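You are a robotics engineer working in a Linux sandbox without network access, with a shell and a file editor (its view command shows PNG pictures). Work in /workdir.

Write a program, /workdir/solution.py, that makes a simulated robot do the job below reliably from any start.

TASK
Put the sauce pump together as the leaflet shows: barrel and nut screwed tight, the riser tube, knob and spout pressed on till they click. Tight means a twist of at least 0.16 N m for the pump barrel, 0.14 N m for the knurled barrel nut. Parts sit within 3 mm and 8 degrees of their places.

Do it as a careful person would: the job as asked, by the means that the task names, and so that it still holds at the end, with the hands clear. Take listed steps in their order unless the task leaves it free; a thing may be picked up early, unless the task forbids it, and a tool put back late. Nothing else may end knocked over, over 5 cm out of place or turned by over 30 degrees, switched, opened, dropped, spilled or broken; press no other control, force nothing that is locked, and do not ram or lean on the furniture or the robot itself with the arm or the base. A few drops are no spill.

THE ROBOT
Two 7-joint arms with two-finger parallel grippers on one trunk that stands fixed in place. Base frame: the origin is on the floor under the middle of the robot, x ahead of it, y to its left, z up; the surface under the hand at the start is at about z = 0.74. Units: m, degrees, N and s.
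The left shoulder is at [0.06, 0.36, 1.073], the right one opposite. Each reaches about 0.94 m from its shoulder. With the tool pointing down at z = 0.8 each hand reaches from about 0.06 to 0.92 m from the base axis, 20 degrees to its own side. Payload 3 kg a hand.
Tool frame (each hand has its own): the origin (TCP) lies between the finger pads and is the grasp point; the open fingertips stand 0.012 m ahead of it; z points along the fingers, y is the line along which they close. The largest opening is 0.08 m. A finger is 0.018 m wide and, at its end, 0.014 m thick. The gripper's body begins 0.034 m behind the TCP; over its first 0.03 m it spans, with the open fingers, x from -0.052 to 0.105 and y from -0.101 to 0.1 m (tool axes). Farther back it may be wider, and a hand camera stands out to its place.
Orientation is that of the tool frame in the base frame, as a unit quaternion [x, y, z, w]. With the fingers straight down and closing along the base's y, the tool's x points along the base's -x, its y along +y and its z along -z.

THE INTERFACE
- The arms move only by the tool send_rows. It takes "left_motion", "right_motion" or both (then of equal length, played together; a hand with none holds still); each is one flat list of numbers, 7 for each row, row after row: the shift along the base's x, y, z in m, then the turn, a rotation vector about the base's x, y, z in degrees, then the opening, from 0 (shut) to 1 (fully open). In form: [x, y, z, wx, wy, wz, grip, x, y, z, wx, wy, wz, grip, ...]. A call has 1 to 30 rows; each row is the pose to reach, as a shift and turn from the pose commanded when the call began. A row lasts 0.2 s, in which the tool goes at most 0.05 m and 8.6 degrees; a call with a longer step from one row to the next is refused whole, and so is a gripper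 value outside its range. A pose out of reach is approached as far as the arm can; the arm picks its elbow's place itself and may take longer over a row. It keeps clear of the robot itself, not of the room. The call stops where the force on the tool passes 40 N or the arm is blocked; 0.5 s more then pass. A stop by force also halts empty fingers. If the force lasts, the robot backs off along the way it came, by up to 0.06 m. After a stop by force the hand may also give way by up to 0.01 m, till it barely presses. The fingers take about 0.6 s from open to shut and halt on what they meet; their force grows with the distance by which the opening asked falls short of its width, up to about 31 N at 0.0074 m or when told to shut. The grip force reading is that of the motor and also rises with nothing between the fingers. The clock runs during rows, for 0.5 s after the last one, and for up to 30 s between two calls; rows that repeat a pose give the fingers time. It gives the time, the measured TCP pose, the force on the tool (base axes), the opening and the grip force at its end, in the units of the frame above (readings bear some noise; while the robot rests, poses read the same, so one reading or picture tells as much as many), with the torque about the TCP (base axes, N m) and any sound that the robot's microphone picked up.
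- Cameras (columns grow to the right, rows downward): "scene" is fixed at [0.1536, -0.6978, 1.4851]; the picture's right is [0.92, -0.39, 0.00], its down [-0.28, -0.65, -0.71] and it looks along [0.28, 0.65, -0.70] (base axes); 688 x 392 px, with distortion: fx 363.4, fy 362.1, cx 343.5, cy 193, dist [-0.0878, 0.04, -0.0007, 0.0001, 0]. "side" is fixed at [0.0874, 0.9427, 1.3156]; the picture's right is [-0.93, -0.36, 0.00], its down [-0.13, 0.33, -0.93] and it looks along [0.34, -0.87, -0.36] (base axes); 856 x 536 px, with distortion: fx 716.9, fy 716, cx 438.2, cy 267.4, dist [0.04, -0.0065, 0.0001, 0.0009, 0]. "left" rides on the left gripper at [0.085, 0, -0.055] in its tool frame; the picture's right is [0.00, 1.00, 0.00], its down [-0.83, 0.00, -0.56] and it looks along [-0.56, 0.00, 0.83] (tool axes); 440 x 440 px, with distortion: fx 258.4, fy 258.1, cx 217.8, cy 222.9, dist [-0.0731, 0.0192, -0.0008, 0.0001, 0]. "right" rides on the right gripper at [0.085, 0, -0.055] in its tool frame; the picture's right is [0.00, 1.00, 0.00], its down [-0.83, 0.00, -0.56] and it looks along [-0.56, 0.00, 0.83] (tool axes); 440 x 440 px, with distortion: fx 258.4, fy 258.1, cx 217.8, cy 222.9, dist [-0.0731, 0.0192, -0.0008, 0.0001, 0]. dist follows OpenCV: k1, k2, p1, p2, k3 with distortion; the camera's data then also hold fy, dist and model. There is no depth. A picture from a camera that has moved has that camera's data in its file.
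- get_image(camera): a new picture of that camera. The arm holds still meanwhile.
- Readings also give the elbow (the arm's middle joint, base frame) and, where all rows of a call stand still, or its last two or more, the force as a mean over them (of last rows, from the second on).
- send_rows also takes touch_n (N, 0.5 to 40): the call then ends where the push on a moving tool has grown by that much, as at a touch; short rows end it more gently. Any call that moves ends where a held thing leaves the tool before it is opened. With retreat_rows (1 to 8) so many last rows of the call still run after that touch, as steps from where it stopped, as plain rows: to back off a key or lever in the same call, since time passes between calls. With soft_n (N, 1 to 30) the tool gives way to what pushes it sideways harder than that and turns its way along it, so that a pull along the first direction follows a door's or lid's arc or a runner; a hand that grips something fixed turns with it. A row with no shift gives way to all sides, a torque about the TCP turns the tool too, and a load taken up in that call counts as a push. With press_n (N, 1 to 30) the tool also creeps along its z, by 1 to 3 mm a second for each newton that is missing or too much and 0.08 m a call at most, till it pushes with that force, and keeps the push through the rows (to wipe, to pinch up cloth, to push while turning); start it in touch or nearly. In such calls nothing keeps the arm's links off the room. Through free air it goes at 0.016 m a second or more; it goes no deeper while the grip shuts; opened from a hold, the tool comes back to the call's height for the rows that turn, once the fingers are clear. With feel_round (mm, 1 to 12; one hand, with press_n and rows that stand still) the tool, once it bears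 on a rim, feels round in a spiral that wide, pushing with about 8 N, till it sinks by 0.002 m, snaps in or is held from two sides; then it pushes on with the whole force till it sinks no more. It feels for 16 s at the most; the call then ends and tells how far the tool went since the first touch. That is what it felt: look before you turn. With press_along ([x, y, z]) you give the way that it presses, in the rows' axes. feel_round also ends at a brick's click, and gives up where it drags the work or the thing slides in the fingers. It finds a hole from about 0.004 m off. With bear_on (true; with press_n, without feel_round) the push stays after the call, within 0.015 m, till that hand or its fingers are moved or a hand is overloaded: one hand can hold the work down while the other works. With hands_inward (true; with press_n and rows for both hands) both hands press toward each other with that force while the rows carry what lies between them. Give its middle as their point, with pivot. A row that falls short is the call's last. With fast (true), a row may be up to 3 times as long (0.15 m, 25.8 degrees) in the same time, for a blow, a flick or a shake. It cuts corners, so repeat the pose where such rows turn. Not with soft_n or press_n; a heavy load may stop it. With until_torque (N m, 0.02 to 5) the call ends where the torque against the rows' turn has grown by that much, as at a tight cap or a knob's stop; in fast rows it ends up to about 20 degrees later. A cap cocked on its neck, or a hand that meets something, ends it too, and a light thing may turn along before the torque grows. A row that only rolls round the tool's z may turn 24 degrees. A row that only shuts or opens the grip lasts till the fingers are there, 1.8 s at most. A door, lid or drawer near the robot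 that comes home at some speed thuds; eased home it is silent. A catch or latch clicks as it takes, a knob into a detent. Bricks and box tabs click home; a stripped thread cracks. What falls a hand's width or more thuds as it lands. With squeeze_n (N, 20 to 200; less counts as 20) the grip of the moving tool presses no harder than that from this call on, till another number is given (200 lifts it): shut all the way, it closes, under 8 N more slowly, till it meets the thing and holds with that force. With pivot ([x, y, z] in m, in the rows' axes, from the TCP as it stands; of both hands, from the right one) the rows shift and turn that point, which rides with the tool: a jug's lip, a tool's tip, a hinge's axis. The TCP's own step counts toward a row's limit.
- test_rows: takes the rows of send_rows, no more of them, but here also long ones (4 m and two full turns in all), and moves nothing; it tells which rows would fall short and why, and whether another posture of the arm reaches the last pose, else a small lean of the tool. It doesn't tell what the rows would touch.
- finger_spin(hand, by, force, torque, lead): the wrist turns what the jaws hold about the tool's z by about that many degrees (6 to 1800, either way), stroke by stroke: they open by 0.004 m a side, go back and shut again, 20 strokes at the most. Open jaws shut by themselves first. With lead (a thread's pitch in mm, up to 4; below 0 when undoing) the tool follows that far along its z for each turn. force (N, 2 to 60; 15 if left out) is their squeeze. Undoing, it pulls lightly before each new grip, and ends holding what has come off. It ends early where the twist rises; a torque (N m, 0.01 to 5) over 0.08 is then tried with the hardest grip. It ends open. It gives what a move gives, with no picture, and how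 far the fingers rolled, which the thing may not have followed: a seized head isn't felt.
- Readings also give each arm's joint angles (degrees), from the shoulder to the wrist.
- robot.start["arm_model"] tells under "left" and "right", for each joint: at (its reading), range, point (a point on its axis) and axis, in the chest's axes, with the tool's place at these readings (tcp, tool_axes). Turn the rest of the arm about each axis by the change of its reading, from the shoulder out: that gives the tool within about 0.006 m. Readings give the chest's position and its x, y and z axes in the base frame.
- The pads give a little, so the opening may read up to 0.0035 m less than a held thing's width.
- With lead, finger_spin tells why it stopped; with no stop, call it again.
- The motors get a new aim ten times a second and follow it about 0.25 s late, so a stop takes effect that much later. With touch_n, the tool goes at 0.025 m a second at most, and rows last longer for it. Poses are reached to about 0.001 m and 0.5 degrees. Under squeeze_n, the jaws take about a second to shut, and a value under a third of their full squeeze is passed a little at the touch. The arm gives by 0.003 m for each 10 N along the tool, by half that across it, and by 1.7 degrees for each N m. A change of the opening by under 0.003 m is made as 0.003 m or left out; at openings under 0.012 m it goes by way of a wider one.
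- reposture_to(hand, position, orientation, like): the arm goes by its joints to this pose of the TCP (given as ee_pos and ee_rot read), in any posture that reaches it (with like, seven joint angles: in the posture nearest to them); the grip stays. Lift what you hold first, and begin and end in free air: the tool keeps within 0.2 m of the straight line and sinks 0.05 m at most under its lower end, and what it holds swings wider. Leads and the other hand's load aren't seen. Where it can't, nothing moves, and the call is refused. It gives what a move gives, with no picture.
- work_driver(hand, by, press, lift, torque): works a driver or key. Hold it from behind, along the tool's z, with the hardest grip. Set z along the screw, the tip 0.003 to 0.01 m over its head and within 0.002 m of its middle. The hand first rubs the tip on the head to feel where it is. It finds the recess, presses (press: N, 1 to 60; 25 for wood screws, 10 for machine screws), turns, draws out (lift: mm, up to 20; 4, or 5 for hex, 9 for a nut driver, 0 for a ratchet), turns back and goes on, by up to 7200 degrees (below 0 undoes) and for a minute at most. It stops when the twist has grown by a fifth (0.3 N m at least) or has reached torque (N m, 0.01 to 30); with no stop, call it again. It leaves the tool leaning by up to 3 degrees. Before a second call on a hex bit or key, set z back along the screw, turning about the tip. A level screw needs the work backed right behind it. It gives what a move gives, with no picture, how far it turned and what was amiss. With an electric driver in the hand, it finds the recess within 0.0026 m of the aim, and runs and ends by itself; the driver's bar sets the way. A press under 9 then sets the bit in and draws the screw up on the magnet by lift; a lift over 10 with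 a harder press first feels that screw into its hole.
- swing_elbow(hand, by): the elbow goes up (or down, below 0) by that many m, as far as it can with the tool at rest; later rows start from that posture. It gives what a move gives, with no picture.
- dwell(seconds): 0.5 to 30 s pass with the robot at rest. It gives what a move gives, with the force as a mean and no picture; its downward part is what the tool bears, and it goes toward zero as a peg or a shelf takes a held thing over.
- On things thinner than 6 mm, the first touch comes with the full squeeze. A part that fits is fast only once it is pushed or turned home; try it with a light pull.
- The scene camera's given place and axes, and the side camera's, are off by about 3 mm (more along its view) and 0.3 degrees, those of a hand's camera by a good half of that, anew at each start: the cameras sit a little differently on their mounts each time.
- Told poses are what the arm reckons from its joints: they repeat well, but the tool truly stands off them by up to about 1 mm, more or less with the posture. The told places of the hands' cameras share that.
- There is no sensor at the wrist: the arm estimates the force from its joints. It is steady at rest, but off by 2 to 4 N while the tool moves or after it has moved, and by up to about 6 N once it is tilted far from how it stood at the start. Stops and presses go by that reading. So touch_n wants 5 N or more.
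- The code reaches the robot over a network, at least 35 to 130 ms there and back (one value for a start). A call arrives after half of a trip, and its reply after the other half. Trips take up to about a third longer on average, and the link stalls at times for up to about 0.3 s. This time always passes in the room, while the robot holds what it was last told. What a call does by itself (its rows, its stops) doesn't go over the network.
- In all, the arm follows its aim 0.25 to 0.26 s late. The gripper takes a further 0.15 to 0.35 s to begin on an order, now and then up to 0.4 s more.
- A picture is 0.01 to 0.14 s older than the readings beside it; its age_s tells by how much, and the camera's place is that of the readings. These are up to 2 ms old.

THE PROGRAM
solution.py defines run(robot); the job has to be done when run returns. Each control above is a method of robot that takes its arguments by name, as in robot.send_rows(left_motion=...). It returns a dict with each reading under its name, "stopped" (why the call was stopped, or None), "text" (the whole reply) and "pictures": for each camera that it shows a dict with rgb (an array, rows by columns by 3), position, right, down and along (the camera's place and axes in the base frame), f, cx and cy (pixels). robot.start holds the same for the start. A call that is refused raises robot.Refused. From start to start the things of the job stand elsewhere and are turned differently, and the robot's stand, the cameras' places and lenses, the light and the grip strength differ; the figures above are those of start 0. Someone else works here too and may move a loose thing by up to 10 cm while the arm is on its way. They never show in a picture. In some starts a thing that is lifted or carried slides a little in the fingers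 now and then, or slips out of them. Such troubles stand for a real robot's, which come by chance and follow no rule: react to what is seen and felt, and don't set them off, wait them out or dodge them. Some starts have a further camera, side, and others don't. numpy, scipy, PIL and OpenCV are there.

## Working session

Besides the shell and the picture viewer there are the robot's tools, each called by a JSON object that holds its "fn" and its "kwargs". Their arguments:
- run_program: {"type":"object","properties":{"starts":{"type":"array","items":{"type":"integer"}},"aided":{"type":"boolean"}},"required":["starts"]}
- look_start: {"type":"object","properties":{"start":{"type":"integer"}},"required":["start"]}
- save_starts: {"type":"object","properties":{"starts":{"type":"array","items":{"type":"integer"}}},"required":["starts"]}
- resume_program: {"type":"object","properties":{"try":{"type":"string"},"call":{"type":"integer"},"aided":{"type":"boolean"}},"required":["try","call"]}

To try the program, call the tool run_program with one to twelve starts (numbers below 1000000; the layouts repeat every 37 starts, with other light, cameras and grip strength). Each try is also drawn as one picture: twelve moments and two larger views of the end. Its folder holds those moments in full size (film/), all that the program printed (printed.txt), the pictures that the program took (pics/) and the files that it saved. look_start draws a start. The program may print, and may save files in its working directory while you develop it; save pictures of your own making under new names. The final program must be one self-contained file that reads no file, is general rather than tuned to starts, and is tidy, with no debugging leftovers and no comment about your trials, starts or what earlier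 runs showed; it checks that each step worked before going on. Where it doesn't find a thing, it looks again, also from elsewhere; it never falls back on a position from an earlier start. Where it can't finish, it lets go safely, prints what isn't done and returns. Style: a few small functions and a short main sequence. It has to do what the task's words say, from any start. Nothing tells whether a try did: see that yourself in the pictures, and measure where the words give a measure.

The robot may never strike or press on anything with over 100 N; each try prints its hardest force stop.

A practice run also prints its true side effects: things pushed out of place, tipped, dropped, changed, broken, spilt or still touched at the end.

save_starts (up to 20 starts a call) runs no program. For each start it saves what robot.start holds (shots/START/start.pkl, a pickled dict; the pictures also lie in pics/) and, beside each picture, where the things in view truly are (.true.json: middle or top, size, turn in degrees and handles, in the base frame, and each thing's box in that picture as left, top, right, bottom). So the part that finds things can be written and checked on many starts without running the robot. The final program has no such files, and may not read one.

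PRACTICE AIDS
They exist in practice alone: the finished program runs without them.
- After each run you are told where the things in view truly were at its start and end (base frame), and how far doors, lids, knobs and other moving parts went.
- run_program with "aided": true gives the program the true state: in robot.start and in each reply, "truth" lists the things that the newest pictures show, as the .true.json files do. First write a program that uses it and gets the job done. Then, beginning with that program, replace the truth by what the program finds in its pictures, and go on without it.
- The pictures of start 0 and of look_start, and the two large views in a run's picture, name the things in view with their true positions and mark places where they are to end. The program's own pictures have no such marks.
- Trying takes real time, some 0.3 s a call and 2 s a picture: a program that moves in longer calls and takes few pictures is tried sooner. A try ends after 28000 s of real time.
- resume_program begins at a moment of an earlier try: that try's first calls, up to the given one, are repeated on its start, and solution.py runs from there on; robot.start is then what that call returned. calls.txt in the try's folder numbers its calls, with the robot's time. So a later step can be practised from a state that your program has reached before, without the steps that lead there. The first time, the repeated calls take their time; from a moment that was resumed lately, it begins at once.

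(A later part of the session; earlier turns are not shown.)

{"fn": "run_program", "kwargs": {"starts": [114,115,117,120,128,142,143,144], "aided": true}}

```text
start 114: the program ran to its end; ended at 1234 s after 500 calls; force stops 0; side effects: none; picture: runs/047_start114/film.png
truly, at the start (base frame, m): valve block middle [0.604, -0.007, 0.764], turned -82.0 degrees; large valve ball middle [0.54, 0.215, 0.771], turned -90.0 degrees; small valve ball middle [0.54, 0.145, 0.767], turned -90.0 degrees; barrel seal middle [0.545, 0.283, 0.764], turned -90.0 degrees; pump lid middle [0.755, -0.225, 0.772], turned -90.0 degrees; return spring middle [0.596, 0.206, 0.78], turned 167.0 degrees; plunger middle [0.492, 0.366, 0.794], turned -14.0 degrees; portion collar middle [0.502, -0.213, 0.759], turned 174.0 degrees; portion collar middle [0.56, -0.22, 0.759], turned 35.0 degrees; pump barrel middle [0.755, 0.275, 0.798], turned -90.0 degrees; riser tube middle [0.716, 0.181, 0.768], turned -138.0 degrees; knurled barrel nut middle [0.627, -0.164, 0.762], turned 11.0 degrees; plunger knob middle [0.537, -0.145, 0.765], turned -2.0 degrees; sauce spout middle [0.605, -0.367, 0.754], turned -101.0 degrees; lid board middle [0.655, -0.225, 0.752], turned -90.0 degrees; sauce pump leaflet middle [0.942, -0.088, 0.873], turned -92.0 degrees
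truly, at the end (base frame, m): valve block middle [0.604, -0.007, 0.764], turned -82.0 degrees; large valve ball middle [0.601, 0.016, 0.757], turned 175.0 degrees; small valve ball middle [0.61, -0.049, 0.76], turned -64.0 degrees; barrel seal middle [0.601, 0.017, 0.773], turned -59.0 degrees; pump lid middle [0.606, -0.011, 0.857], turned -83.0 degrees; return spring middle [0.601, 0.018, 0.797], turned -153.0 degrees; plunger middle [0.601, 0.017, 0.879], turned -41.0 degrees; portion collar middle [0.536, 0.005, 0.746], turned -17.0 degrees; portion collar middle [0.56, -0.22, 0.759], turned 35.0 degrees; pump barrel middle [0.601, 0.017, 0.821], turned -100.0 degrees; riser tube middle [0.61, -0.048, 0.839], turned 97.0 degrees; knurled barrel nut middle [0.601, 0.017, 0.863], turned -25.0 degrees; plunger knob middle [0.537, -0.145, 0.765], turned -2.0 degrees; sauce spout middle [0.605, -0.367, 0.754], turned -101.0 degrees
Trying again: the large ball was let fall.
Trying again: the spring was let fall.
Trying again: the yellow collar was let fall.
Trying again: there is no way to grasp the yellow collar.
Trying again: there is no way to grasp the yellow collar.
Trying again: there is no way to grasp the yellow collar.
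Trying again: there is no way to grasp the yellow collar.
Trying again: there is no way to grasp the yellow collar.
Trying again: there is no way to grasp the yellow collar.
Trying again: there is no way to grasp the yellow collar.
Stopped: the yellow collar is not in its place after 8 tries. Not done: yellow collar, green collar, knob, spout

start 115: the program ran to its end; ended at 1235 s after 579 calls; force stops 0; side effects: none; picture: runs/047_start115/film.png
truly, at the start (base frame, m): valve block middle [0.638, -0.059, 0.764], turned -74.0 degrees; large valve ball middle [0.54, 0.165, 0.771], turned -90.0 degrees; small valve ball middle [0.54, 0.095, 0.767], turned -90.0 degrees; barrel seal middle [0.545, 0.233, 0.764], turned -90.0 degrees; pump lid middle [0.755, -0.275, 0.772], turned -90.0 degrees; return spring middle [0.598, 0.145, 0.78], turned -108.0 degrees; plunger middle [0.68, 0.155, 0.807], turned 121.0 degrees; portion collar middle [0.492, -0.278, 0.754], turned 96.0 degrees; portion collar middle [0.658, -0.302, 0.759], turned 177.0 degrees; pump barrel middle [0.755, 0.225, 0.798], turned -90.0 degrees; riser tube middle [0.811, 0.132, 0.767], turned 70.0 degrees; knurled barrel nut middle [0.619, -0.215, 0.762], turned -102.0 degrees; plunger knob middle [0.529, -0.205, 0.765], turned 93.0 degrees; sauce spout middle [0.547, -0.396, 0.758], turned -25.0 degrees; lid board middle [0.655, -0.275, 0.752], turned -90.0 degrees; barrel board middle [0.655, 0.165, 0.757], turned -90.0 degrees
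truly, at the end (base frame, m): valve block middle [0.637, -0.058, 0.764], turned -75.0 degrees; large valve ball middle [0.63, -0.035, 0.757], turned -146.0 degrees; small valve ball middle [0.648, -0.098, 0.76], turned -62.0 degrees; barrel seal middle [0.63, -0.035, 0.773], turned -146.0 degrees; pump lid middle [0.638, -0.062, 0.857], turned -75.0 degrees; return spring middle [0.63, -0.035, 0.797], turned -66.0 degrees; plunger middle [0.631, -0.035, 0.879], turned 123.0 degrees; portion collar middle [0.631, -0.035, 0.878], turned 60.0 degrees; portion collar middle [0.631, -0.035, 0.89], turned -168.0 degrees; pump barrel middle [0.63, -0.035, 0.821], turned -66.0 degrees; riser tube middle [0.648, -0.099, 0.839], turned 40.0 degrees; knurled barrel nut middle [0.63, -0.035, 0.863], turned -100.0 degrees; plunger knob middle [0.631, -0.035, 0.935], turned 101.0 degrees; sauce spout middle [0.609, -0.109, 0.914], turned -75.0 degrees
Trying again: the spring was let fall.
Trying again: the yellow collar was let fall.
The pump is assembled.

start 117: the program ran to its end; ended at 1391 s after 680 calls; force stops 1, the hardest at 40 N; side effects: none; picture: runs/047_start117/film.png
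truly, at the start (base frame, m): valve block middle [0.635, -0.049, 0.764], turned -99.0 degrees; large valve ball middle [0.54, 0.165, 0.771], turned -90.0 degrees; small valve ball middle [0.54, 0.095, 0.767], turned -90.0 degrees; barrel seal middle [0.545, 0.233, 0.764], turned -90.0 degrees; pump lid middle [0.762, -0.281, 0.772], turned -87.0 degrees; return spring middle [0.589, 0.15, 0.78], turned 121.0 degrees; plunger middle [0.475, 0.289, 0.794], turned 96.0 degrees; portion collar middle [0.473, -0.26, 0.746], turned 166.0 degrees; portion collar middle [0.61, -0.32, 0.759], turned -127.0 degrees; pump barrel middle [0.755, 0.225, 0.798], turned -90.0 degrees; riser tube middle [0.755, 0.115, 0.821], turned -90.0 degrees; knurled barrel nut middle [0.662, -0.209, 0.762], turned -96.0 degrees; plunger knob middle [0.542, -0.216, 0.765], turned -58.0 degrees; sauce spout middle [0.521, -0.396, 0.76], turned -123.0 degrees; barrel board middle [0.655, 0.165, 0.757], turned -90.0 degrees; lid board middle [0.663, -0.287, 0.752], turned -87.0 degrees
truly, at the end (base frame, m): valve block middle [0.634, -0.049, 0.764], turned -100.0 degrees; large valve ball middle [0.639, -0.026, 0.757], turned -145.0 degrees; small valve ball middle [0.627, -0.09, 0.76], turned -19.0 degrees; barrel seal middle [0.638, -0.025, 0.773], turned 39.0 degrees; pump lid middle [0.634, -0.053, 0.857], turned -101.0 degrees; return spring middle [0.638, -0.025, 0.797], turned 132.0 degrees; plunger middle [0.638, -0.025, 0.879], turned 50.0 degrees; portion collar middle [0.639, -0.025, 0.878], turned -141.0 degrees; portion collar middle [0.638, -0.025, 0.89], turned -102.0 degrees; pump barrel middle [0.638, -0.025, 0.821], turned -80.0 degrees; riser tube middle [0.626, -0.09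, 0.839], turned -140.0 degrees; knurled barrel nut middle [0.638, -0.025, 0.863], turned -160.0 degrees; plunger knob middle [0.638, -0.025, 0.935], turned 9.0 degrees; sauce spout middle [0.587, -0.082, 0.914], turned -102.0 degrees
Trying again: the small ball was let fall.
Trying again: the seal was let fall.
Trying again: the lid was let fall.
Trying again: the yellow collar was let fall.
Trying again: the spout was let fall.
The pump is assembled.

start 120: the program ran to its end; ended at 2927 s after 1146 calls; force stops 0; side effects: sp spring on the floor; picture: runs/047_start120/film.png
truly, at the start (base frame, m): valve block middle [0.467, -0.167, 0.764], turned -96.0 degrees; large valve ball middle [0.44, 0.065, 0.771], turned -90.0 degrees; small valve ball middle [0.44, -0.005, 0.767], turned -90.0 degrees; barrel seal middle [0.445, 0.133, 0.764], turned -90.0 degrees; pump lid middle [0.655, -0.375, 0.772], turned -90.0 degrees; return spring middle [0.384, 0.207, 0.767], turned 130.0 degrees; plunger middle [0.54, 0.115, 0.807], turned -90.0 degrees; portion collar middle [0.402, -0.39, 0.759], turned -121.0 degrees; portion collar middle [0.485, -0.402, 0.759], turned 93.0 degrees; pump barrel middle [0.655, 0.125, 0.798], turned -90.0 degrees; riser tube middle [0.624, 0.034, 0.768], turned 132.0 degrees; knurled barrel nut middle [0.545, -0.31, 0.762], turned -90.0 degrees; plunger knob middle [0.473, -0.306, 0.765], turned -61.0 degrees; sauce spout middle [0.512, -0.538, 0.749], turned 132.0 degrees; lid board middle [0.555, -0.375, 0.752], turned -90.0 degrees; barrel board middle [0.555, 0.065, 0.757], turned -90.0 degrees
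truly, at the end (base frame, m): valve block middle [0.467, -0.167, 0.764], turned -98.0 degrees; large valve ball middle [0.469, -0.143, 0.757], turned -166.0 degrees; small valve ball middle [0.461, -0.209, 0.76], turned -138.0 degrees; barrel seal middle [0.47, -0.143, 0.773], turned -147.0 degrees; pump lid middle [0.466, -0.172, 0.857], turned -98.0 degrees; return spring middle [-0.228, 0.355, 0.016], turned 173.0 degrees; plunger middle [0.54, 0.115, 0.807], turned -90.0 degrees; portion collar middle [0.402, -0.39, 0.759], turned -121.0 degrees; portion collar middle [0.485, -0.402, 0.759], turned 93.0 degrees; pump barrel middle [0.47, -0.143, 0.821], turned -117.0 degrees; riser tube middle [0.461, -0.209, 0.839], turned 100.0 degrees; knurled barrel nut middle [0.545, -0.31, 0.762], turned -90.0 degrees; plunger knob middle [0.473, -0.306, 0.765], turned -61.0 degrees; sauce spout middle [0.512, -0.538, 0.749], turned 132.0 degrees; lid board middle [0.555, -0.375, 0.752], turned -90.0 degrees
Trying again: the large ball was let fall.
Trying again: the spring was let fall.
Trying again: the spring is not to be found.
Trying again: the spring is not to be found.
Trying again: the spring is not to be found.
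Trying again: the spring is not to be found.
Trying again: the spring is not to be found.
Trying again: the spring is not to be found.
Trying again: the spring is not to be found.
Stopped: the spring is not in its place after 8 tries. Not done: spring, plunger, nut, yellow collar, green collar, knob, spout

start 128: the program ran to its end; ended at 1533 s after 706 calls; force stops 0; side effects: none; picture: runs/047_start128/film.png
truly, at the start (base frame, m): valve block middle [0.517, 0.008, 0.764], turned -83.0 degrees; large valve ball middle [0.431, 0.231, 0.771], turned -93.0 degrees; small valve ball middle [0.428, 0.161, 0.767], turned -93.0 degrees; barrel seal middle [0.439, 0.299, 0.764], turned -93.0 degrees; pump lid middle [0.646, -0.226, 0.772], turned -90.0 degrees; return spring middle [0.561, 0.193, 0.78], turned -10.0 degrees; plunger middle [0.434, 0.36, 0.794], turned 140.0 degrees; portion collar middle [0.511, -0.235, 0.759], turned -90.0 degrees; portion collar middle [0.423, -0.252, 0.759], turned 87.0 degrees; pump barrel middle [0.649, 0.281, 0.798], turned -93.0 degrees; riser tube middle [0.643, 0.171, 0.821], turned -93.0 degrees; knurled barrel nut middle [0.537, -0.16, 0.762], turned -90.0 degrees; plunger knob middle [0.442, -0.159, 0.765], turned -90.0 degrees; sauce spout middle [0.554, -0.373, 0.754], turned 52.0 degrees; lid board middle [0.546, -0.225, 0.752], turned -90.0 degrees; barrel board middle [0.546, 0.226, 0.757], turned -93.0 degrees
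truly, at the end (base frame, m): valve block middle [0.516, 0.01, 0.764], turned -83.0 degrees; large valve ball middle [0.512, 0.033, 0.757], turned -130.0 degrees; small valve ball middle [0.521, -0.031, 0.76], turned -75.0 degrees; barrel seal middle [0.513, 0.034, 0.773], turned -147.0 degrees; pump lid middle [0.516, 0.005, 0.857], turned -83.0 degrees; return spring middle [0.513, 0.033, 0.797], turned 2.0 degrees; plunger middle [0.512, 0.033, 0.879], turned 85.0 degrees; portion collar middle [0.513, 0.033, 0.878], turned -153.0 degrees; portion collar middle [0.513, 0.033, 0.89], turned 83.0 degrees; pump barrel middle [0.513, 0.033, 0.821], turned -123.0 degrees; riser tube middle [0.521, -0.032, 0.839], turned 106.0 degrees; knurled barrel nut middle [0.513, 0.033, 0.863], turned -128.0 degrees; plunger knob middle [0.512, 0.033, 0.935], turned -84.0 degrees; sauce spout middle [0.481, -0.037, 0.914], turned -83.0 degrees; barrel board middle [0.546, 0.225, 0.757], turned -93.0 degrees; lid board middle [0.546, -0.225, 0.752], turned -90.0 degrees
Trying again: the large ball was let fall.
Trying again: the seal was let fall.
Trying again: the riser was let fall.
Trying again: the lid was let fall.
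Trying again: the spring was let fall.
Trying again: the yellow collar is not where it was.
Trying again: the yellow collar was let fall.
Trying again: the spout was let fall.
The pump is assembled.

start 142: the program ran to its end; ended at 1522 s after 686 calls; force stops 0; side effects: sp nut was dropped, not set down; sp plunger was dropped, not set down; sp lid was dropped, not set down; picture: runs/047_start142/film.png
truly, at the start (base frame, m): valve block middle [0.502, -0.159, 0.764], turned -95.0 degrees; large valve ball middle [0.44, 0.065, 0.771], turned -90.0 degrees; small valve ball middle [0.44, -0.005, 0.767], turned -90.0 degrees; barrel seal middle [0.445, 0.133, 0.764], turned -90.0 degrees; pump lid middle [0.659, -0.382, 0.772], turned -91.0 degrees; return spring middle [0.445, 0.191, 0.767], turned 134.0 degrees; plunger middle [0.54, 0.115, 0.807], turned -90.0 degrees; portion collar middle [0.51, -0.372, 0.759], turned -127.0 degrees; portion collar middle [0.454, -0.389, 0.759], turned -91.0 degrees; pump barrel middle [0.655, 0.125, 0.798], turned -90.0 degrees; riser tube middle [0.717, 0.032, 0.766], turned 82.0 degrees; knurled barrel nut middle [0.544, -0.302, 0.762], turned -104.0 degrees; plunger knob middle [0.41, -0.313, 0.765], turned 81.0 degrees; sauce spout middle [0.435, -0.498, 0.756], turned -55.0 degrees; lid board middle [0.559, -0.381, 0.752], turned -91.0 degrees; barrel board middle [0.555, 0.065, 0.757], turned -90.0 degrees
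truly, at the end (base frame, m): valve block middle [0.501, -0.158, 0.764], turned -97.0 degrees; large valve ball middle [0.504, -0.133, 0.757], turned -85.0 degrees; small valve ball middle [0.497, -0.199, 0.76], turned -110.0 degrees; barrel seal middle [0.504, -0.134, 0.773], turned -164.0 degrees; pump lid middle [0.501, -0.162, 0.857], turned -97.0 degrees; return spring middle [0.504, -0.134, 0.797], turned 170.0 degrees; plunger middle [0.504, -0.134, 0.879], turned -93.0 degrees; portion collar middle [0.504, -0.134, 0.878], turned -86.0 degrees; portion collar middle [0.505, -0.134, 0.89], turned -74.0 degrees; pump barrel middle [0.504, -0.134, 0.821], turned -109.0 degrees; riser tube middle [0.496, -0.2, 0.839], turned 28.0 degrees; knurled barrel nut middle [0.504, -0.134, 0.863], turned -131.0 degrees; plunger knob middle [0.504, -0.134, 0.935], turned 164.0 degrees; sauce spout middle [0.457, -0.194, 0.914], turned -99.0 degrees; lid board middle [0.559, -0.381, 0.752], turned -91.0 degrees
Trying again: the seal was let fall.
Trying again: the riser was let fall.
Trying again: the riser left the left hand.
Trying again: the lid was let fall.
Trying again: the plunger was let fall.
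Trying again: the nut was let fall.
Trying again: the knob was let fall.
The pump is assembled.

start 143: the program ran to its end; ended at 1307 s after 620 calls; force stops 0; side effects: none; picture: runs/047_start143/film.png
truly, at the start (base frame, m): valve block middle [0.492, -0.057, 0.764], turned -105.0 degrees; large valve ball middle [0.44, 0.165, 0.771], turned -90.0 degrees; small valve ball middle [0.44, 0.095, 0.767], turned -90.0 degrees; barrel seal middle [0.445, 0.233, 0.764], turned -90.0 degrees; pump lid middle [0.655, -0.275, 0.772], turned -90.0 degrees; return spring middle [0.511, 0.136, 0.78], turned 23.0 degrees; plunger middle [0.378, 0.141, 0.794], turned 41.0 degrees; portion collar middle [0.549, -0.269, 0.759], turned 179.0 degrees; portion collar middle [0.373, -0.269, 0.746], turned -27.0 degrees; pump barrel middle [0.655, 0.225, 0.798], turned -90.0 degrees; riser tube middle [0.655, 0.115, 0.821], turned -90.0 degrees; knurled barrel nut middle [0.545, -0.21, 0.762], turned -90.0 degrees; plunger knob middle [0.477, -0.216, 0.765], turned -136.0 degrees; sauce spout middle [0.424, -0.349, 0.762], turned -86.0 degrees; barrel board middle [0.555, 0.165, 0.757], turned -90.0 degrees; lid board middle [0.555, -0.275, 0.752], turned -90.0 degrees
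truly, at the end (base frame, m): valve block middle [0.489, -0.056, 0.764], turned -103.0 degrees; large valve ball middle [0.494, -0.034, 0.757], turned -161.0 degrees; small valve ball middle [0.479, -0.097, 0.76], turned -5.0 degrees; barrel seal middle [0.495, -0.033, 0.773], turned -90.0 degrees; pump lid middle [0.489, -0.061, 0.857], turned -103.0 degrees; return spring middle [0.495, -0.033, 0.797], turned 19.0 degrees; plunger middle [0.495, -0.033, 0.879], turned 77.0 degrees; portion collar middle [0.495, -0.033, 0.878], turned -178.0 degrees; portion collar middle [0.495, -0.033, 0.89], turned 51.0 degrees; pump barrel middle [0.495, -0.033, 0.821], turned -130.0 degrees; riser tube middle [0.48, -0.097, 0.839], turned -132.0 degrees; knurled barrel nut middle [0.495, -0.033, 0.863], turned -161.0 degrees; plunger knob middle [0.495, -0.033, 0.935], turned -135.0 degrees; sauce spout middle [0.441, -0.089, 0.914], turned -102.0 degrees; lid board middle [0.555, -0.275, 0.752], turned -90.0 degrees
Trying again: the small ball was let fall.
Trying again: the barrel was let fall.
Trying again: the lid was let fall.
Trying again: the plunger was let fall.
Trying again: the spout was let fall.
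The pump is assembled.

start 144: the program ran to its end; ended at 1364 s after 627 calls; force stops 0; side effects: none; picture: runs/047_start144/film.png
truly, at the start (base frame, m): valve block middle [0.486, -0.048, 0.764], turned -101.0 degrees; large valve ball middle [0.44, 0.165, 0.771], turned -90.0 degrees; small valve ball middle [0.44, 0.095, 0.767], turned -90.0 degrees; barrel seal middle [0.445, 0.233, 0.764], turned -90.0 degrees; pump lid middle [0.652, -0.283, 0.772], turned -90.0 degrees; return spring middle [0.57, 0.121, 0.78], turned 85.0 degrees; plunger middle [0.382, 0.205, 0.794], turned -2.0 degrees; portion collar middle [0.567, -0.302, 0.759], turned -62.0 degrees; portion collar middle [0.456, -0.282, 0.759], turned -2.0 degrees; pump barrel middle [0.655, 0.225, 0.798], turned -90.0 degrees; riser tube middle [0.703, 0.119, 0.768], turned -90.0 degrees; knurled barrel nut middle [0.527, -0.21, 0.762], turned -81.0 degrees; plunger knob middle [0.423, -0.2, 0.765], turned -76.0 degrees; sauce spout middle [0.452, -0.456, 0.749], turned 158.0 degrees; sauce pump leaflet middle [0.839, -0.104, 0.873], turned -89.0 degrees; barrel board middle [0.555, 0.165, 0.757], turned -90.0 degrees
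truly, at the end (base frame, m): valve block middle [0.485, -0.047, 0.764], turned -101.0 degrees; large valve ball middle [0.489, -0.024, 0.757], turned -110.0 degrees; small valve ball middle [0.478, -0.087, 0.76], turned -61.0 degrees; barrel seal middle [0.489, -0.023, 0.773], turned -119.0 degrees; pump lid middle [0.485, -0.051, 0.857], turned -101.0 degrees; return spring middle [0.489, -0.023, 0.797], turned 89.0 degrees; plunger middle [0.489, -0.024, 0.879], turned -15.0 degrees; portion collar middle [0.49, -0.023, 0.878], turned -20.0 degrees; portion collar middle [0.49, -0.023, 0.89], turned 10.0 degrees; pump barrel middle [0.49, -0.023, 0.821], turned -99.0 degrees; riser tube middle [0.477, -0.088, 0.839], turned 84.0 degrees; knurled barrel nut middle [0.49, -0.023, 0.863], turned -79.0 degrees; plunger knob middle [0.489, -0.024, 0.935], turned -97.0 degrees; sauce spout middle [0.438, -0.081, 0.914], turned -100.0 degrees; lid board middle [0.552, -0.283, 0.752], turned -90.0 degrees
Trying again: the seal was let fall.
Trying again: the barrel was let fall.
Trying again: the lid was let fall.
Trying again: the nut was let fall.
The pump is assembled.
```

```bash
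cd /workdir; ls; cp -r src src_bak5; wc -l src/*; cat dev/mk.sh
```

```text
dev
old
pics
runs
shots
solution.py
src
src_bak1
src_bak2
src_bak3
src_bak4
start0
v.png
  119 src/00_head.py
  235 src/10_solids.py
   93 src/20_parts.py
  153 src/30_vision.py
  156 src/35_search.py
  112 src/40_scene.py
   70 src/45_arms.py
  241 src/50_hands.py
  166 src/55_looking.py
  174 src/60_grasps.py
  229 src/70_steps.py
   66 src/90_main.py
 1814 total
#!/bin/bash
# mk.sh final | mk.sh [python lines appended after the debug layer]
cd /workdir
if [ "$1" = final ]; then cat src/*.py > solution.py; else (cat src/*.py dev/debug.py; for l in "$@"; do echo "$l"; done) > solution.py; fi
python3 -c "exec(compile(open('solution.py').read(),'s','exec'))" && wc -l solution.py
```

```bash
cd /workdir; cat src/00_head.py src/10_solids.py src/20_parts.py
```

```text
"""Assembles the sauce pump in the order of its leaflet.

Every part has a solid model. The hand cameras find a part by fitting the model's
edges to their pictures; the same models serve to choose grasps that touch nothing else.
Poses are 4 x 4 matrices in the base frame, in metres.
"""
import collections
import copy
import functools
import heapq
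import itertools

import cv2
import numpy as np
from scipy.spatial import cKDTree
from scipy.spatial.transform import Rotation

MM = 0.001
TABLE_Z = 0.74
HANDS = ("left", "right")
RANDOM = np.random.default_rng(0)


class Trouble(Exception):
    """A step could not be done."""


# ---------------------------------------------------------------- poses

def shift(x=0.0, y=0.0, z=0.0):
    pose = np.eye(4)
    pose[:3, 3] = x, y, z
    return pose


def turn(x=0.0, y=0.0, z=0.0):
    """The turn by a rotation vector in degrees."""
    pose = np.eye(4)
    pose[:3, :3] = cv2.Rodrigues(np.radians([x, y, z]))[0]
    return pose


def pose_from(position, axes):
    return shift(*position) @ turn(*Rotation.from_matrix(np.transpose(axes)).as_rotvec(degrees=True))


def inverse(pose):
    return np.linalg.inv(pose)


def carry(pose, points):
    return np.asarray(points) @ pose[:3, :3].T + pose[:3, 3]


def rotation_vector(pose):
    return Rotation.from_matrix(pose[:3, :3]).as_rotvec(degrees=True)


def unit(v):
    return v / (np.linalg.norm(v, axis=-1, keepdims=True) + 1e-12)


def apart(a, b):
    """The distance between two poses."""
    return np.linalg.norm(a[:3, 3] - b[:3, 3])


def turn_between(a, b):
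    """The angle between two poses."""
    return np.degrees(np.arccos(np.clip((a[:3, :3] * b[:3, :3]).sum() / 2 - 0.5, -1, 1)))


def angle(a, b):
    return np.degrees(np.arctan2(np.linalg.norm(np.cross(a, b)), np.dot(a, b)))


def swing(a, b):
    """The shortest turn that takes direction a to direction b."""
    axis = np.cross(a, b)
    if np.linalg.norm(axis) < 1e-9:
        axis = np.cross(a, [0.6, 0.8, 0.01])
    return turn(*unit(axis) * angle(a, b))


def about(point, motion):
    """The motion, taken about the point instead of the origin."""
    return shift(*point) @ motion @ shift(*-np.asarray(point))


def spun(pose, frame, angles):
    """The pose, turned by each of the angles about the z axis of a frame in it."""
    return [pose @ frame @ turn(z=degrees) @ inverse(frame) for degrees in angles]


def under(pose):
    """The point on the table under a pose."""
    return np.r_[pose[:2, 3], TABLE_Z]


def heading(pose):
    return np.degrees(np.arctan2(pose[1, 0], pose[0, 0]))


def wrapped(degrees):
    return (degrees + 180) % 360 - 180


def lines(*corners, step=0.045):
    """Poses a row apart that lead in straight lines from the first corner through the others, and come to rest at each."""
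    poses = []
    for start, end in zip(corners, corners[1:]):
        count = int(np.ceil(max(apart(start, end) / step, turn_between(start, end) / 7.5) - 1e-4))
        way, spin = (end - start)[:3, 3], rotation_vector(end @ inverse(start))
        poses += [shift(*way * share) @ about(start[:3, 3], turn(*spin * share)) @ start for share in np.linspace(0, 1, count + 1)[1:]] + [end] * (count > 0)
    return poses


UP = np.array([0.0, 0.0, 1.0])
DOWN = turn(y=180)


# ---------------------------------------------------------------- solids
# An edge is a row of point, tangent and bulge. A crease has no bulge; the flank of something
# round lies on its axis and is seen that far to the side of it.

def circle(radius, z, centre=(0, 0), spacing=2 * MM):
    a = np.linspace(0, 2 * np.pi, max(10, int(2 * np.pi * radius / spacing)), endpoint=False)
    c, s = np.cos(a), np.sin(a)
    return np.c_[centre[0] + radius * c, centre[1] + radius * s, z + 0 * a, -s, c, 0 * a, 0 * a]


def segment(a, b, spacing=2 * MM):
    a, b = np.asarray(a, float), np.asarray(b, float)
    count = max(1, int(np.linalg.norm(b - a) / spacing))
    share = (np.arange(count)[:, None] + 0.5) / count
    return np.c_[a + share * (b - a), np.tile(unit(b - a), (count, 1)), np.zeros(count)]


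def flanks(axis, radius):
    """The two edges of something round about that axis."""
    return np.vstack([np.c_[axis[:, :6], np.broadcast_to(side * radius, len(axis))] for side in (1, -1)])


def carry_edges(pose, edges):
    return np.c_[carry(pose, edges[:, :3]), edges[:, 3:6] @ pose[:3, :3].T, edges[:, 6]]


def within_planes(start, way, low, high):
    """The stretch of each ray that lies between two planes."""
    way = np.where(abs(way) < 1e-9, 1e-9, way)
    a, b = (low - start) / way, (high - start) / way
    return np.minimum(a, b), np.maximum(a, b)


def within_cylinder(start, way, radius):
    """The stretch of each ray that lies in an upright, endless cylinder."""
    a = (way ** 2).sum(1) + 1e-12
    middle = -(start * way).sum(1) / a
    half = np.sqrt(np.maximum(middle ** 2 - ((start ** 2).sum(1) - radius ** 2) / a, 0))
    return middle - half, middle + half


class Solid:
    """A box or cylinder with upright holes, in its own frame. Subclasses take millimetres."""
    frame, holes, radius, edges = np.eye(4), (), None, np.zeros((0, 7))

    def at(self, x=0, y=0, z=0, turned=np.eye(4)):
        self.frame = shift(x * MM, y * MM, z * MM) @ turned
        return self

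    def moved(self, pose):
        twin = copy.copy(self)
        twin.frame = pose @ self.frame
        return twin

    def hides(self, start, way, reach):
        """Which rays pass through the material."""
        inset = 0.25 * MM
        near, far = within_planes(start, way, self.low + inset, self.high - inset)
        near, far = np.maximum(near.max(1), 0), np.minimum(far.min(1), reach)
        if self.radius:
            enter, leave = within_cylinder(start[:, :2], way[:, :2], self.radius - inset)
            near, far = np.maximum(near, enter), np.minimum(far, leave)
        length = far - near
        for x, y, r in self.holes:
            enter, leave = within_cylinder(start[:, :2] - (x, y), way[:, :2], r + inset)
            length = length - np.maximum(np.minimum(far, leave) - np.maximum(near, enter), 0)
        return length > 1e-5

    def distance(self, points):
        """Distance from the material, below zero inside it."""
        gap = np.maximum(self.low - points, points - self.high)
        if self.radius:
            gap = np.c_[np.hypot(points[:, 0], points[:, 1]) - self.high[0], gap[:, 2]]
        for x, y, r in self.holes:
            gap[:, 0] = np.maximum(gap[:, 0], r - np.hypot(points[:, 0] - x, points[:, 1] - y))
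        return np.linalg.norm(np.maximum(gap, 0), axis=1) + np.minimum(gap.max(1), 0)

    def outline(self, eye, up):
        """The edges where that eye sees them, but for flanks that face the ground and merge with it."""
        points, tangents, bulge = self.edges[:, :3], self.edges[:, 3:6], self.edges[:, 6:]
        aside = np.cross(tangents, eye - points)
        ratio = np.clip(bulge / (np.linalg.norm(aside, axis=1, keepdims=True) + 1e-9), -1, 1)
        aside = unit(aside)
        out = bulge * (aside * np.sqrt(1 - ratio ** 2) + ratio * np.cross(aside, tangents))
        return np.c_[points + out, tangents, 0 * bulge][(abs(ratio[:, 0]) < 1) & (out @ up > -0.15 * abs(bulge[:, 0]) - 0.9 * MM)]

    def skin(self, spacing):
        """Points all over the surface."""
        axes = [np.linspace(a, b, int(np.ceil((b - a) / spacing)) + 1) for a, b in zip(self.low, self.high)]
        grid = np.stack(np.meshgrid(*axes), -1).reshape(-1, 3)
        points = grid[((grid == self.low) | (grid == self.high)).any(1)]
        if self.radius:
            points[:, :2] /= np.maximum(np.hypot(*points[:, :2].T) / self.high[0], 1)[:, None]
        return carry(self.frame, points[Solid.distance(self, points) < 0.1 * MM])


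class Box(Solid):
    def __init__(self, low, high, holes=(), corner=0, spacing=2, drawn=True):
        self.low, self.high, self.holes = np.array(low) * MM, np.array(high) * MM, np.array(holes) * MM
        self.corners = np.array(list(itertools.product(*zip(self.low, self.high))))
        edges = [circle(r, z, (x, y)) for x, y, r in self.holes for z in (self.low[2], self.high[2])]
        for axis, i, j in itertools.product(range(2 if corner else 3), range(2), range(2)) if drawn else ():
            a, b = (np.where(np.roll([end, i, j], axis), self.high, self.low) for end in (0, 1))
            edges.append(segment(a + np.eye(3)[axis] * corner * MM, b - np.eye(3)[axis] * corner * MM, spacing * MM))
        self.edges = np.vstack([self.edges, *edges])


class Plate(Box):
    """A box that other things may lie on."""


class Tube(Solid):
    """A cylinder or cone from z0 to z1; rims tells which of its ends show as edges."""

    def __init__(self, radius, z0, z1, bore=0, top=None, rims=(0, 1)):
        radii, ends = np.array([radius, top or radius]) * MM, np.array([z0, z1]) * MM
        self.radius, self.holes = radii.min(), [(0, 0, bore * MM)] if bore else ()
        self.low, self.high = np.r_[-radii.max(), -radii.max(), ends[0]], np.r_[radii.max(), radii.max(), ends[1]]
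        self.corners = np.vstack([circle(r, z)[:, :3] for r, z in zip(radii, ends)])
        axis = segment(UP * ends[0], UP * ends[1])
        sides = [] if top else [flanks(axis, self.radius)]
        self.edges = np.vstack(sides + [circle(r, ends[i]) for i in rims for r in (radii[i], bore * MM) if r])


def pipe(a, b, radius, rims=()):
    """A rod between two points."""
    way = np.subtract(b, a)
    return Tube(radius, 0, np.linalg.norm(way), rims=rims).at(*a, swing(UP, way))


class Ball(Tube):
    """A mirror ball. Its rim mirrors the ground; what shows is the mirrored room, like a smaller ball a little higher up."""

    def __init__(self, radius):
        super().__init__(radius, 0, 2 * radius)
        self.edges = circle(self.radius, 1.3 * self.radius)
        self.edges[:, :2], self.edges[:, 6] = 0, 0.77 * self.radius

    def hides(self, start, way, reach):
        return np.zeros(len(start), bool)

    def distance(self, points):
        return np.linalg.norm(points - UP * self.radius, axis=1) - self.radius

    def outline(self, eye, up):
        centre = self.edges[0, :3]
        return carry_edges(shift(*centre) @ swing(UP, eye - centre), circle(self.edges[0, 6], 0, spacing=MM))


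class Coil(Tube):
    def __init__(self, radius, wire, height, turns):
        super().__init__(radius, 0, height, radius - 2 * wire)
        a, middle = np.linspace(0, 2 * np.pi * turns, 20 * turns), (radius - wire) * MM
        path = np.c_[middle * np.cos(a), middle * np.sin(a), np.linspace(wire, height - wire, len(a)) * MM]
        windings = [np.c_[path, unit(np.gradient(path, axis=0)), 0 * a], circle(middle, path[0, 2]), circle(middle, path[-1, 2])]
        self.edges = flanks(np.vstack(windings), wire * MM)

    def hides(self, start, way, reach):
        return np.zeros(len(start), bool)


class Drawing(Plate):
    """A plate that is known by the lines on it rather than by its own edges."""

    def __init__(self, low, high, lines, spacing):
        super().__init__(low, high, drawn=False)
        self.edges = np.vstack([segment(np.array(a) * MM, np.array(b) * MM, spacing * MM) for a, b in lines])


def hidden(points, eye, bodies):
    """Which points the bodies, as (solids, pose) pairs, hide from the eye."""
    reach = np.linalg.norm(eye - points, axis=1)
    way, covered = (eye - points) / reach[:, None], np.zeros(len(points), bool)
    for solids, pose in bodies:
        for solid in solids:
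            back = inverse(pose @ solid.frame)
            covered |= solid.hides(carry(back, points), way @ back[:3, :3].T, reach)
    return covered


def gaps(points, bodies):
    """How far each point is from the nearest of the bodies."""
    nearest = np.ones(len(points))
    for solids, pose in bodies:
        for solid in solids:
            local = carry(inverse(pose @ solid.frame), points)
            near = ((local > solid.low - 0.03) & (local < solid.high + 0.03)).all(1)
            if near.any():
                nearest[near] = np.minimum(nearest[near], solid.distance(local[near]))
    return np.minimum(nearest, 0.03)


def least_gaps(points, poses, bodies):
    """For each pose of the points, how near the nearest of them is to the bodies."""
    poses = np.reshape(poses, (-1, 4, 4))
    carried = (poses[:, :3, :3] @ points.T + poses[:, :3, 3:]).transpose(0, 2, 1)
    return gaps(carried.reshape(-1, 3), bodies).reshape(carried.shape[:2]).min(1)


def plates_of(bodies, wanted=True):
    """The bodies with only their plates, or without them."""
    return [([solid], pose) for solids, pose in bodies for solid in solids if isinstance(solid, Plate) == wanted]


def outline_of(solids, pose, eye):
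    frames = [pose @ solid.frame for solid in solids]
    return np.vstack([carry_edges(frame, solid.outline(carry(inverse(frame), eye), frame[2, :3])) for solid, frame in zip(solids, frames)])


def skin_of(solids, spacing):
    return np.vstack([solid.skin(spacing) for solid in solids])


def sparse(points, count):
    """So many of the points, as far from each other as can be."""
    chosen, distance = [], np.linalg.norm(points - points.mean(0), axis=1)
    for _ in range(count):
        chosen.append(points[distance.argmax()])
        distance = np.minimum(distance if len(chosen) > 1 else 1, np.linalg.norm(points - chosen[-1], axis=1))
    return np.array(chosen)


def corners_of(solids):
    return np.vstack([carry(solid.frame, solid.corners) for solid in solids])


def middle_of(solids):
    corners = corners_of(solids)
    return (corners.min(0) + corners.max(0)) / 2


def top_of(solids, pose):
    return carry(pose, corners_of(solids))[:, 2].max()


# ---------------------------------------------------------------- the things, in millimetres, each from the middle of its foot
# The table, the wall at its end and the void before it are given from the middle of the barrel board.

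SOCKET_GAP = 66.3
SLAB = ((-155, -110, 0), (155, 110, 12.5))
LEAFLET_GRID = ([((0, y, 14.5), (0, y, 275.5)) for y in range(-200, 201, 80)]
                + [((0, -200, z), (0, 200, z)) for z in (6, 14.5, 101.5, 188.5, 275.5)])
SHAPES = {
    "table": [Plate((-220, -870, -100), (600, 760, 0), drawn=False)],
    "wall": [Plate((-1000, -1870, 0), (1000, -870, 1000), drawn=False)],
    "void": [Box((-800, -870, -1), (-208, 760, 0), drawn=False)],
    "barrel board": [Plate(*SLAB, spacing=4), Tube(7.7, 13, 21, 4.8, rims=(1,)).at(-115, 0), Tube(7.7, 13, 21, 4.8, rims=(1,)).at(-115, -70),
                     Tube(18.4, 13, 20.5, rims=(1,)).at(-110, 68), Tube(15.3, 20.5, 24, rims=(1,)).at(-110, 68),
                     Tube(10.9, 13, 27, rims=(1,)).at(-19.5, -50), Tube(15.2, 13, 27, rims=(1,)).at(100, 60),
                     Tube(15.8, 13, 35, 11.6, rims=(1,)).at(100, -50)],
    "lid board": [Plate(*SLAB, spacing=4), Tube(5, 13, 21, rims=(1,)).at(-85, -75), Tube(5.5, 13, 24, rims=(1,)).at(0, -75),
                  Box((60, -63, 13), (140, -57, 25)), Box((60, 56, 13), (140, 62, 25))],
    "leaflet": [Drawing((0, -210, 0), (60, 210, 308), LEAFLET_GRID, 6).at(turned=turn(y=30))],
    "print": [Box((0, -210, 22), (1, 210, 308), drawn=False).at(turned=turn(y=30))],
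    "block": [Plate((-50, -99.2, 0), (50, 50.8, 5.5), corner=12), Box((-8.8, -49, 5.5), (8.8, -26, 23.3)),
              Tube(26.8, 5.5, 28.5, 12.7), Tube(26.8, 28.5, 48, 22.1, rims=(1,)),
              Tube(17, 5.5, 27.5, 9.8).at(y=-SOCKET_GAP), Tube(17, 27.5, 48, 12.7, rims=(1,)).at(y=-SOCKET_GAP)],
    "large ball": [Ball(11)],
    "small ball": [Ball(8)],
    "seal": [Tube(20.2, 0, 5.6, 17.3)],
    "barrel": [Tube(19.9, 0, 70, 16.8, rims=(0,)), Tube(25.9, 70, 73, 16.8), Tube(20, 73, 89, 16.8)],
    "riser": [Tube(10.9, 0, 76), Tube(15.9, 76, 79.5), Tube(10.9, 79.5, 125), Tube(6.8, 125, 137, 4.7)],
    "lid": [Plate((-48.2, -104.2, 0), (48.2, 45.8, 2.5), [(0, 0, 20.8), (0, -SOCKET_GAP, 11.8)]),
            Box((-50.7, -104.2, 0), (-48.2, 45.8, 13.7)), Box((48.2, -104.2, 0), (50.7, 45.8, 13.7))],
    "spring": [Coil(16, 1.2, 55, 7)],
    "plunger": [Tube(16.4, 0, 12.3), Tube(6.9, 12.3, 96), Tube(3.9, 96, 107.5)],
    "nut": [Tube(25.2, 0, 14, 20.4, rims=(0,)), Tube(25.2, 14, 18, 7.8, rims=(1,))],
    "yellow collar": [Tube(14.9, 0, 12, 7.5)],
    "green collar": [Tube(14.9, 0, 12, 7.5)],
    "knob": [Tube(18.9, 0, 18), Tube(18.9, 18, 24, top=13, rims=(1,))],
    "spout": [Tube(11.9, 0, 24, 7.8, rims=(0,)), Tube(11.9, 24, 28, top=8), pipe((-11, 0, 20.1), (-73, 0, 28.8), 5.6),
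              pipe((-73, 0, 28.8), (-84, 0, 21.7), 5.6), pipe((-84, 0, 21.7), (-84.5, 0, 6.7), 5.6, rims=(1,))],
}
SPOUT_PIPE = shift(-11 * MM, 0, 20.1 * MM) @ turn(y=-82)
BOARDS = {"barrel board": ("block", "seal", "barrel", "plunger", "spring", "riser", "large ball", "small ball"),
          "lid board": ("yellow collar", "green collar", "lid", "knob", "nut", "spout")}
FIXTURES = ("table", "wall", "leaflet", *BOARDS)
BALLS = ("large ball", "small ball")
LONG = ("barrel", "riser", "spring", "plunger")
ALIKE_AT_BOTH_ENDS = ("seal", "spring", "yellow collar", "green collar")
LEVELS, LID_LEVEL = (0, 13, 22), 112
COLOURS = {"seal": "red", "knob": "black", "yellow collar": "yellow", "green collar": "green"}
# How a thing may lie: its turn about x, or about x and y.
ROLLS = collections.defaultdict(lambda: (0, 0, 30, 55, 90, 180), {
    **dict.fromkeys(("block", *BALLS), (0,)), **dict.fromkeys(LONG, (0, 82, 90, 98)), "spout": range(0, 360, 30),
    "lid": (0, 0, 0, 12, -12, 33, -33, (0, 33), (0, -33))})

# In the leaflet's order: where each part ends in the block's frame, what it goes onto, and how low the tool may follow it.
Place = collections.namedtuple("Place", "y z mate lowest", defaults=(0,))
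PLACES = {
    "large ball": Place(0, 6, "block", 62),
    "small ball": Place(-SOCKET_GAP, 12, "block", 62),
    "seal": Place(0, 30, "block", 49),
    "barrel": Place(0, 36, "block"),
    "riser": Place(-SOCKET_GAP, 30, "block"),
    "lid": Place(0, 110, "riser"),
    "spring": Place(0, 30, "barrel", 142),
    "plunger": Place(0, 85, "barrel"),
    "nut": Place(0, 114, "plunger", 163),
    "yellow collar": Place(0, 132, "plunger", 163),
    "green collar": Place(0, 144, "plunger", 171),
    "knob": Place(0, 183, "plunger"),
    "spout": Place(-SOCKET_GAP, 155, "riser"),
}
SCREWED, PRESSED, KEYED = ("barrel", "nut"), ("riser", "knob", "spout"), ("lid", "spout")
SUNK = (*BALLS, "seal", "spring")
THREAD_LENGTH, THREAD_PITCH, STROKE_STEP = 6 * MM, 2 * MM, 6
TIGHT = 0.18  # N m
TRIES = 8

OPEN = 0.08
ARM_GIVE = 1.7  # degrees for each N m
CAMERA = shift(0.085, 0, -0.055) @ turn(y=-34.24) @ turn(z=90)
PAD_LINES = [((9.3, 1, 9.13), (9.3, 12.3, 9.13)), ((9.3, 2, -5.72), (9.3, 7.5, -5.72)), ((9.3, 9.12, -4.7), (9.17, 9.12, 7.9)),
             ((9.3, 14, -4.7), (9.12, 14, 7.9)), ((-8.1, 1.5, -5.79), (-8.1, 7, -5.79)), ((-7, 8.2, -5.72), (8.3, 8.2, -5.72))]
PAD_EDGES = [Drawing((0, 0, 0), (0, 0, 0), [[(x, side * (40 + y), z) for x, y, z in line] for line in PAD_LINES for side in (1, -1)], 1)]
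PALM = [Box((-21, -102, -66), (21, 102, -34)), Box((-31, -102, -100), (31, 102, -66)), Box((-52, -17, -83), (-21, 17, -43)),
        Box((68, -15, -88), (108, 15, -48)), Box((21, -15, -100), (90, 15, -75)), Tube(45, -260, -100), Box((-25, 0, -150), (25, 90, -110))]


def fingers(width, extra=0):
    """The fingers in the tool frame at that opening, grown by extra millimetres."""
    inner = width / MM / 2
    steps = ((9, 0, 14, -6, 12), (10.5, 3, 19, -18, -6), (10.5, 7, 26, -34, -18))
    return [Box((-x - extra, inner + near - extra, z0 - extra), (x + extra, inner + far + extra, z1 + extra), drawn=False).at(turned=turn(z=side))
            for x, near, far, z0, z1 in steps for side in (0, 180)]
```

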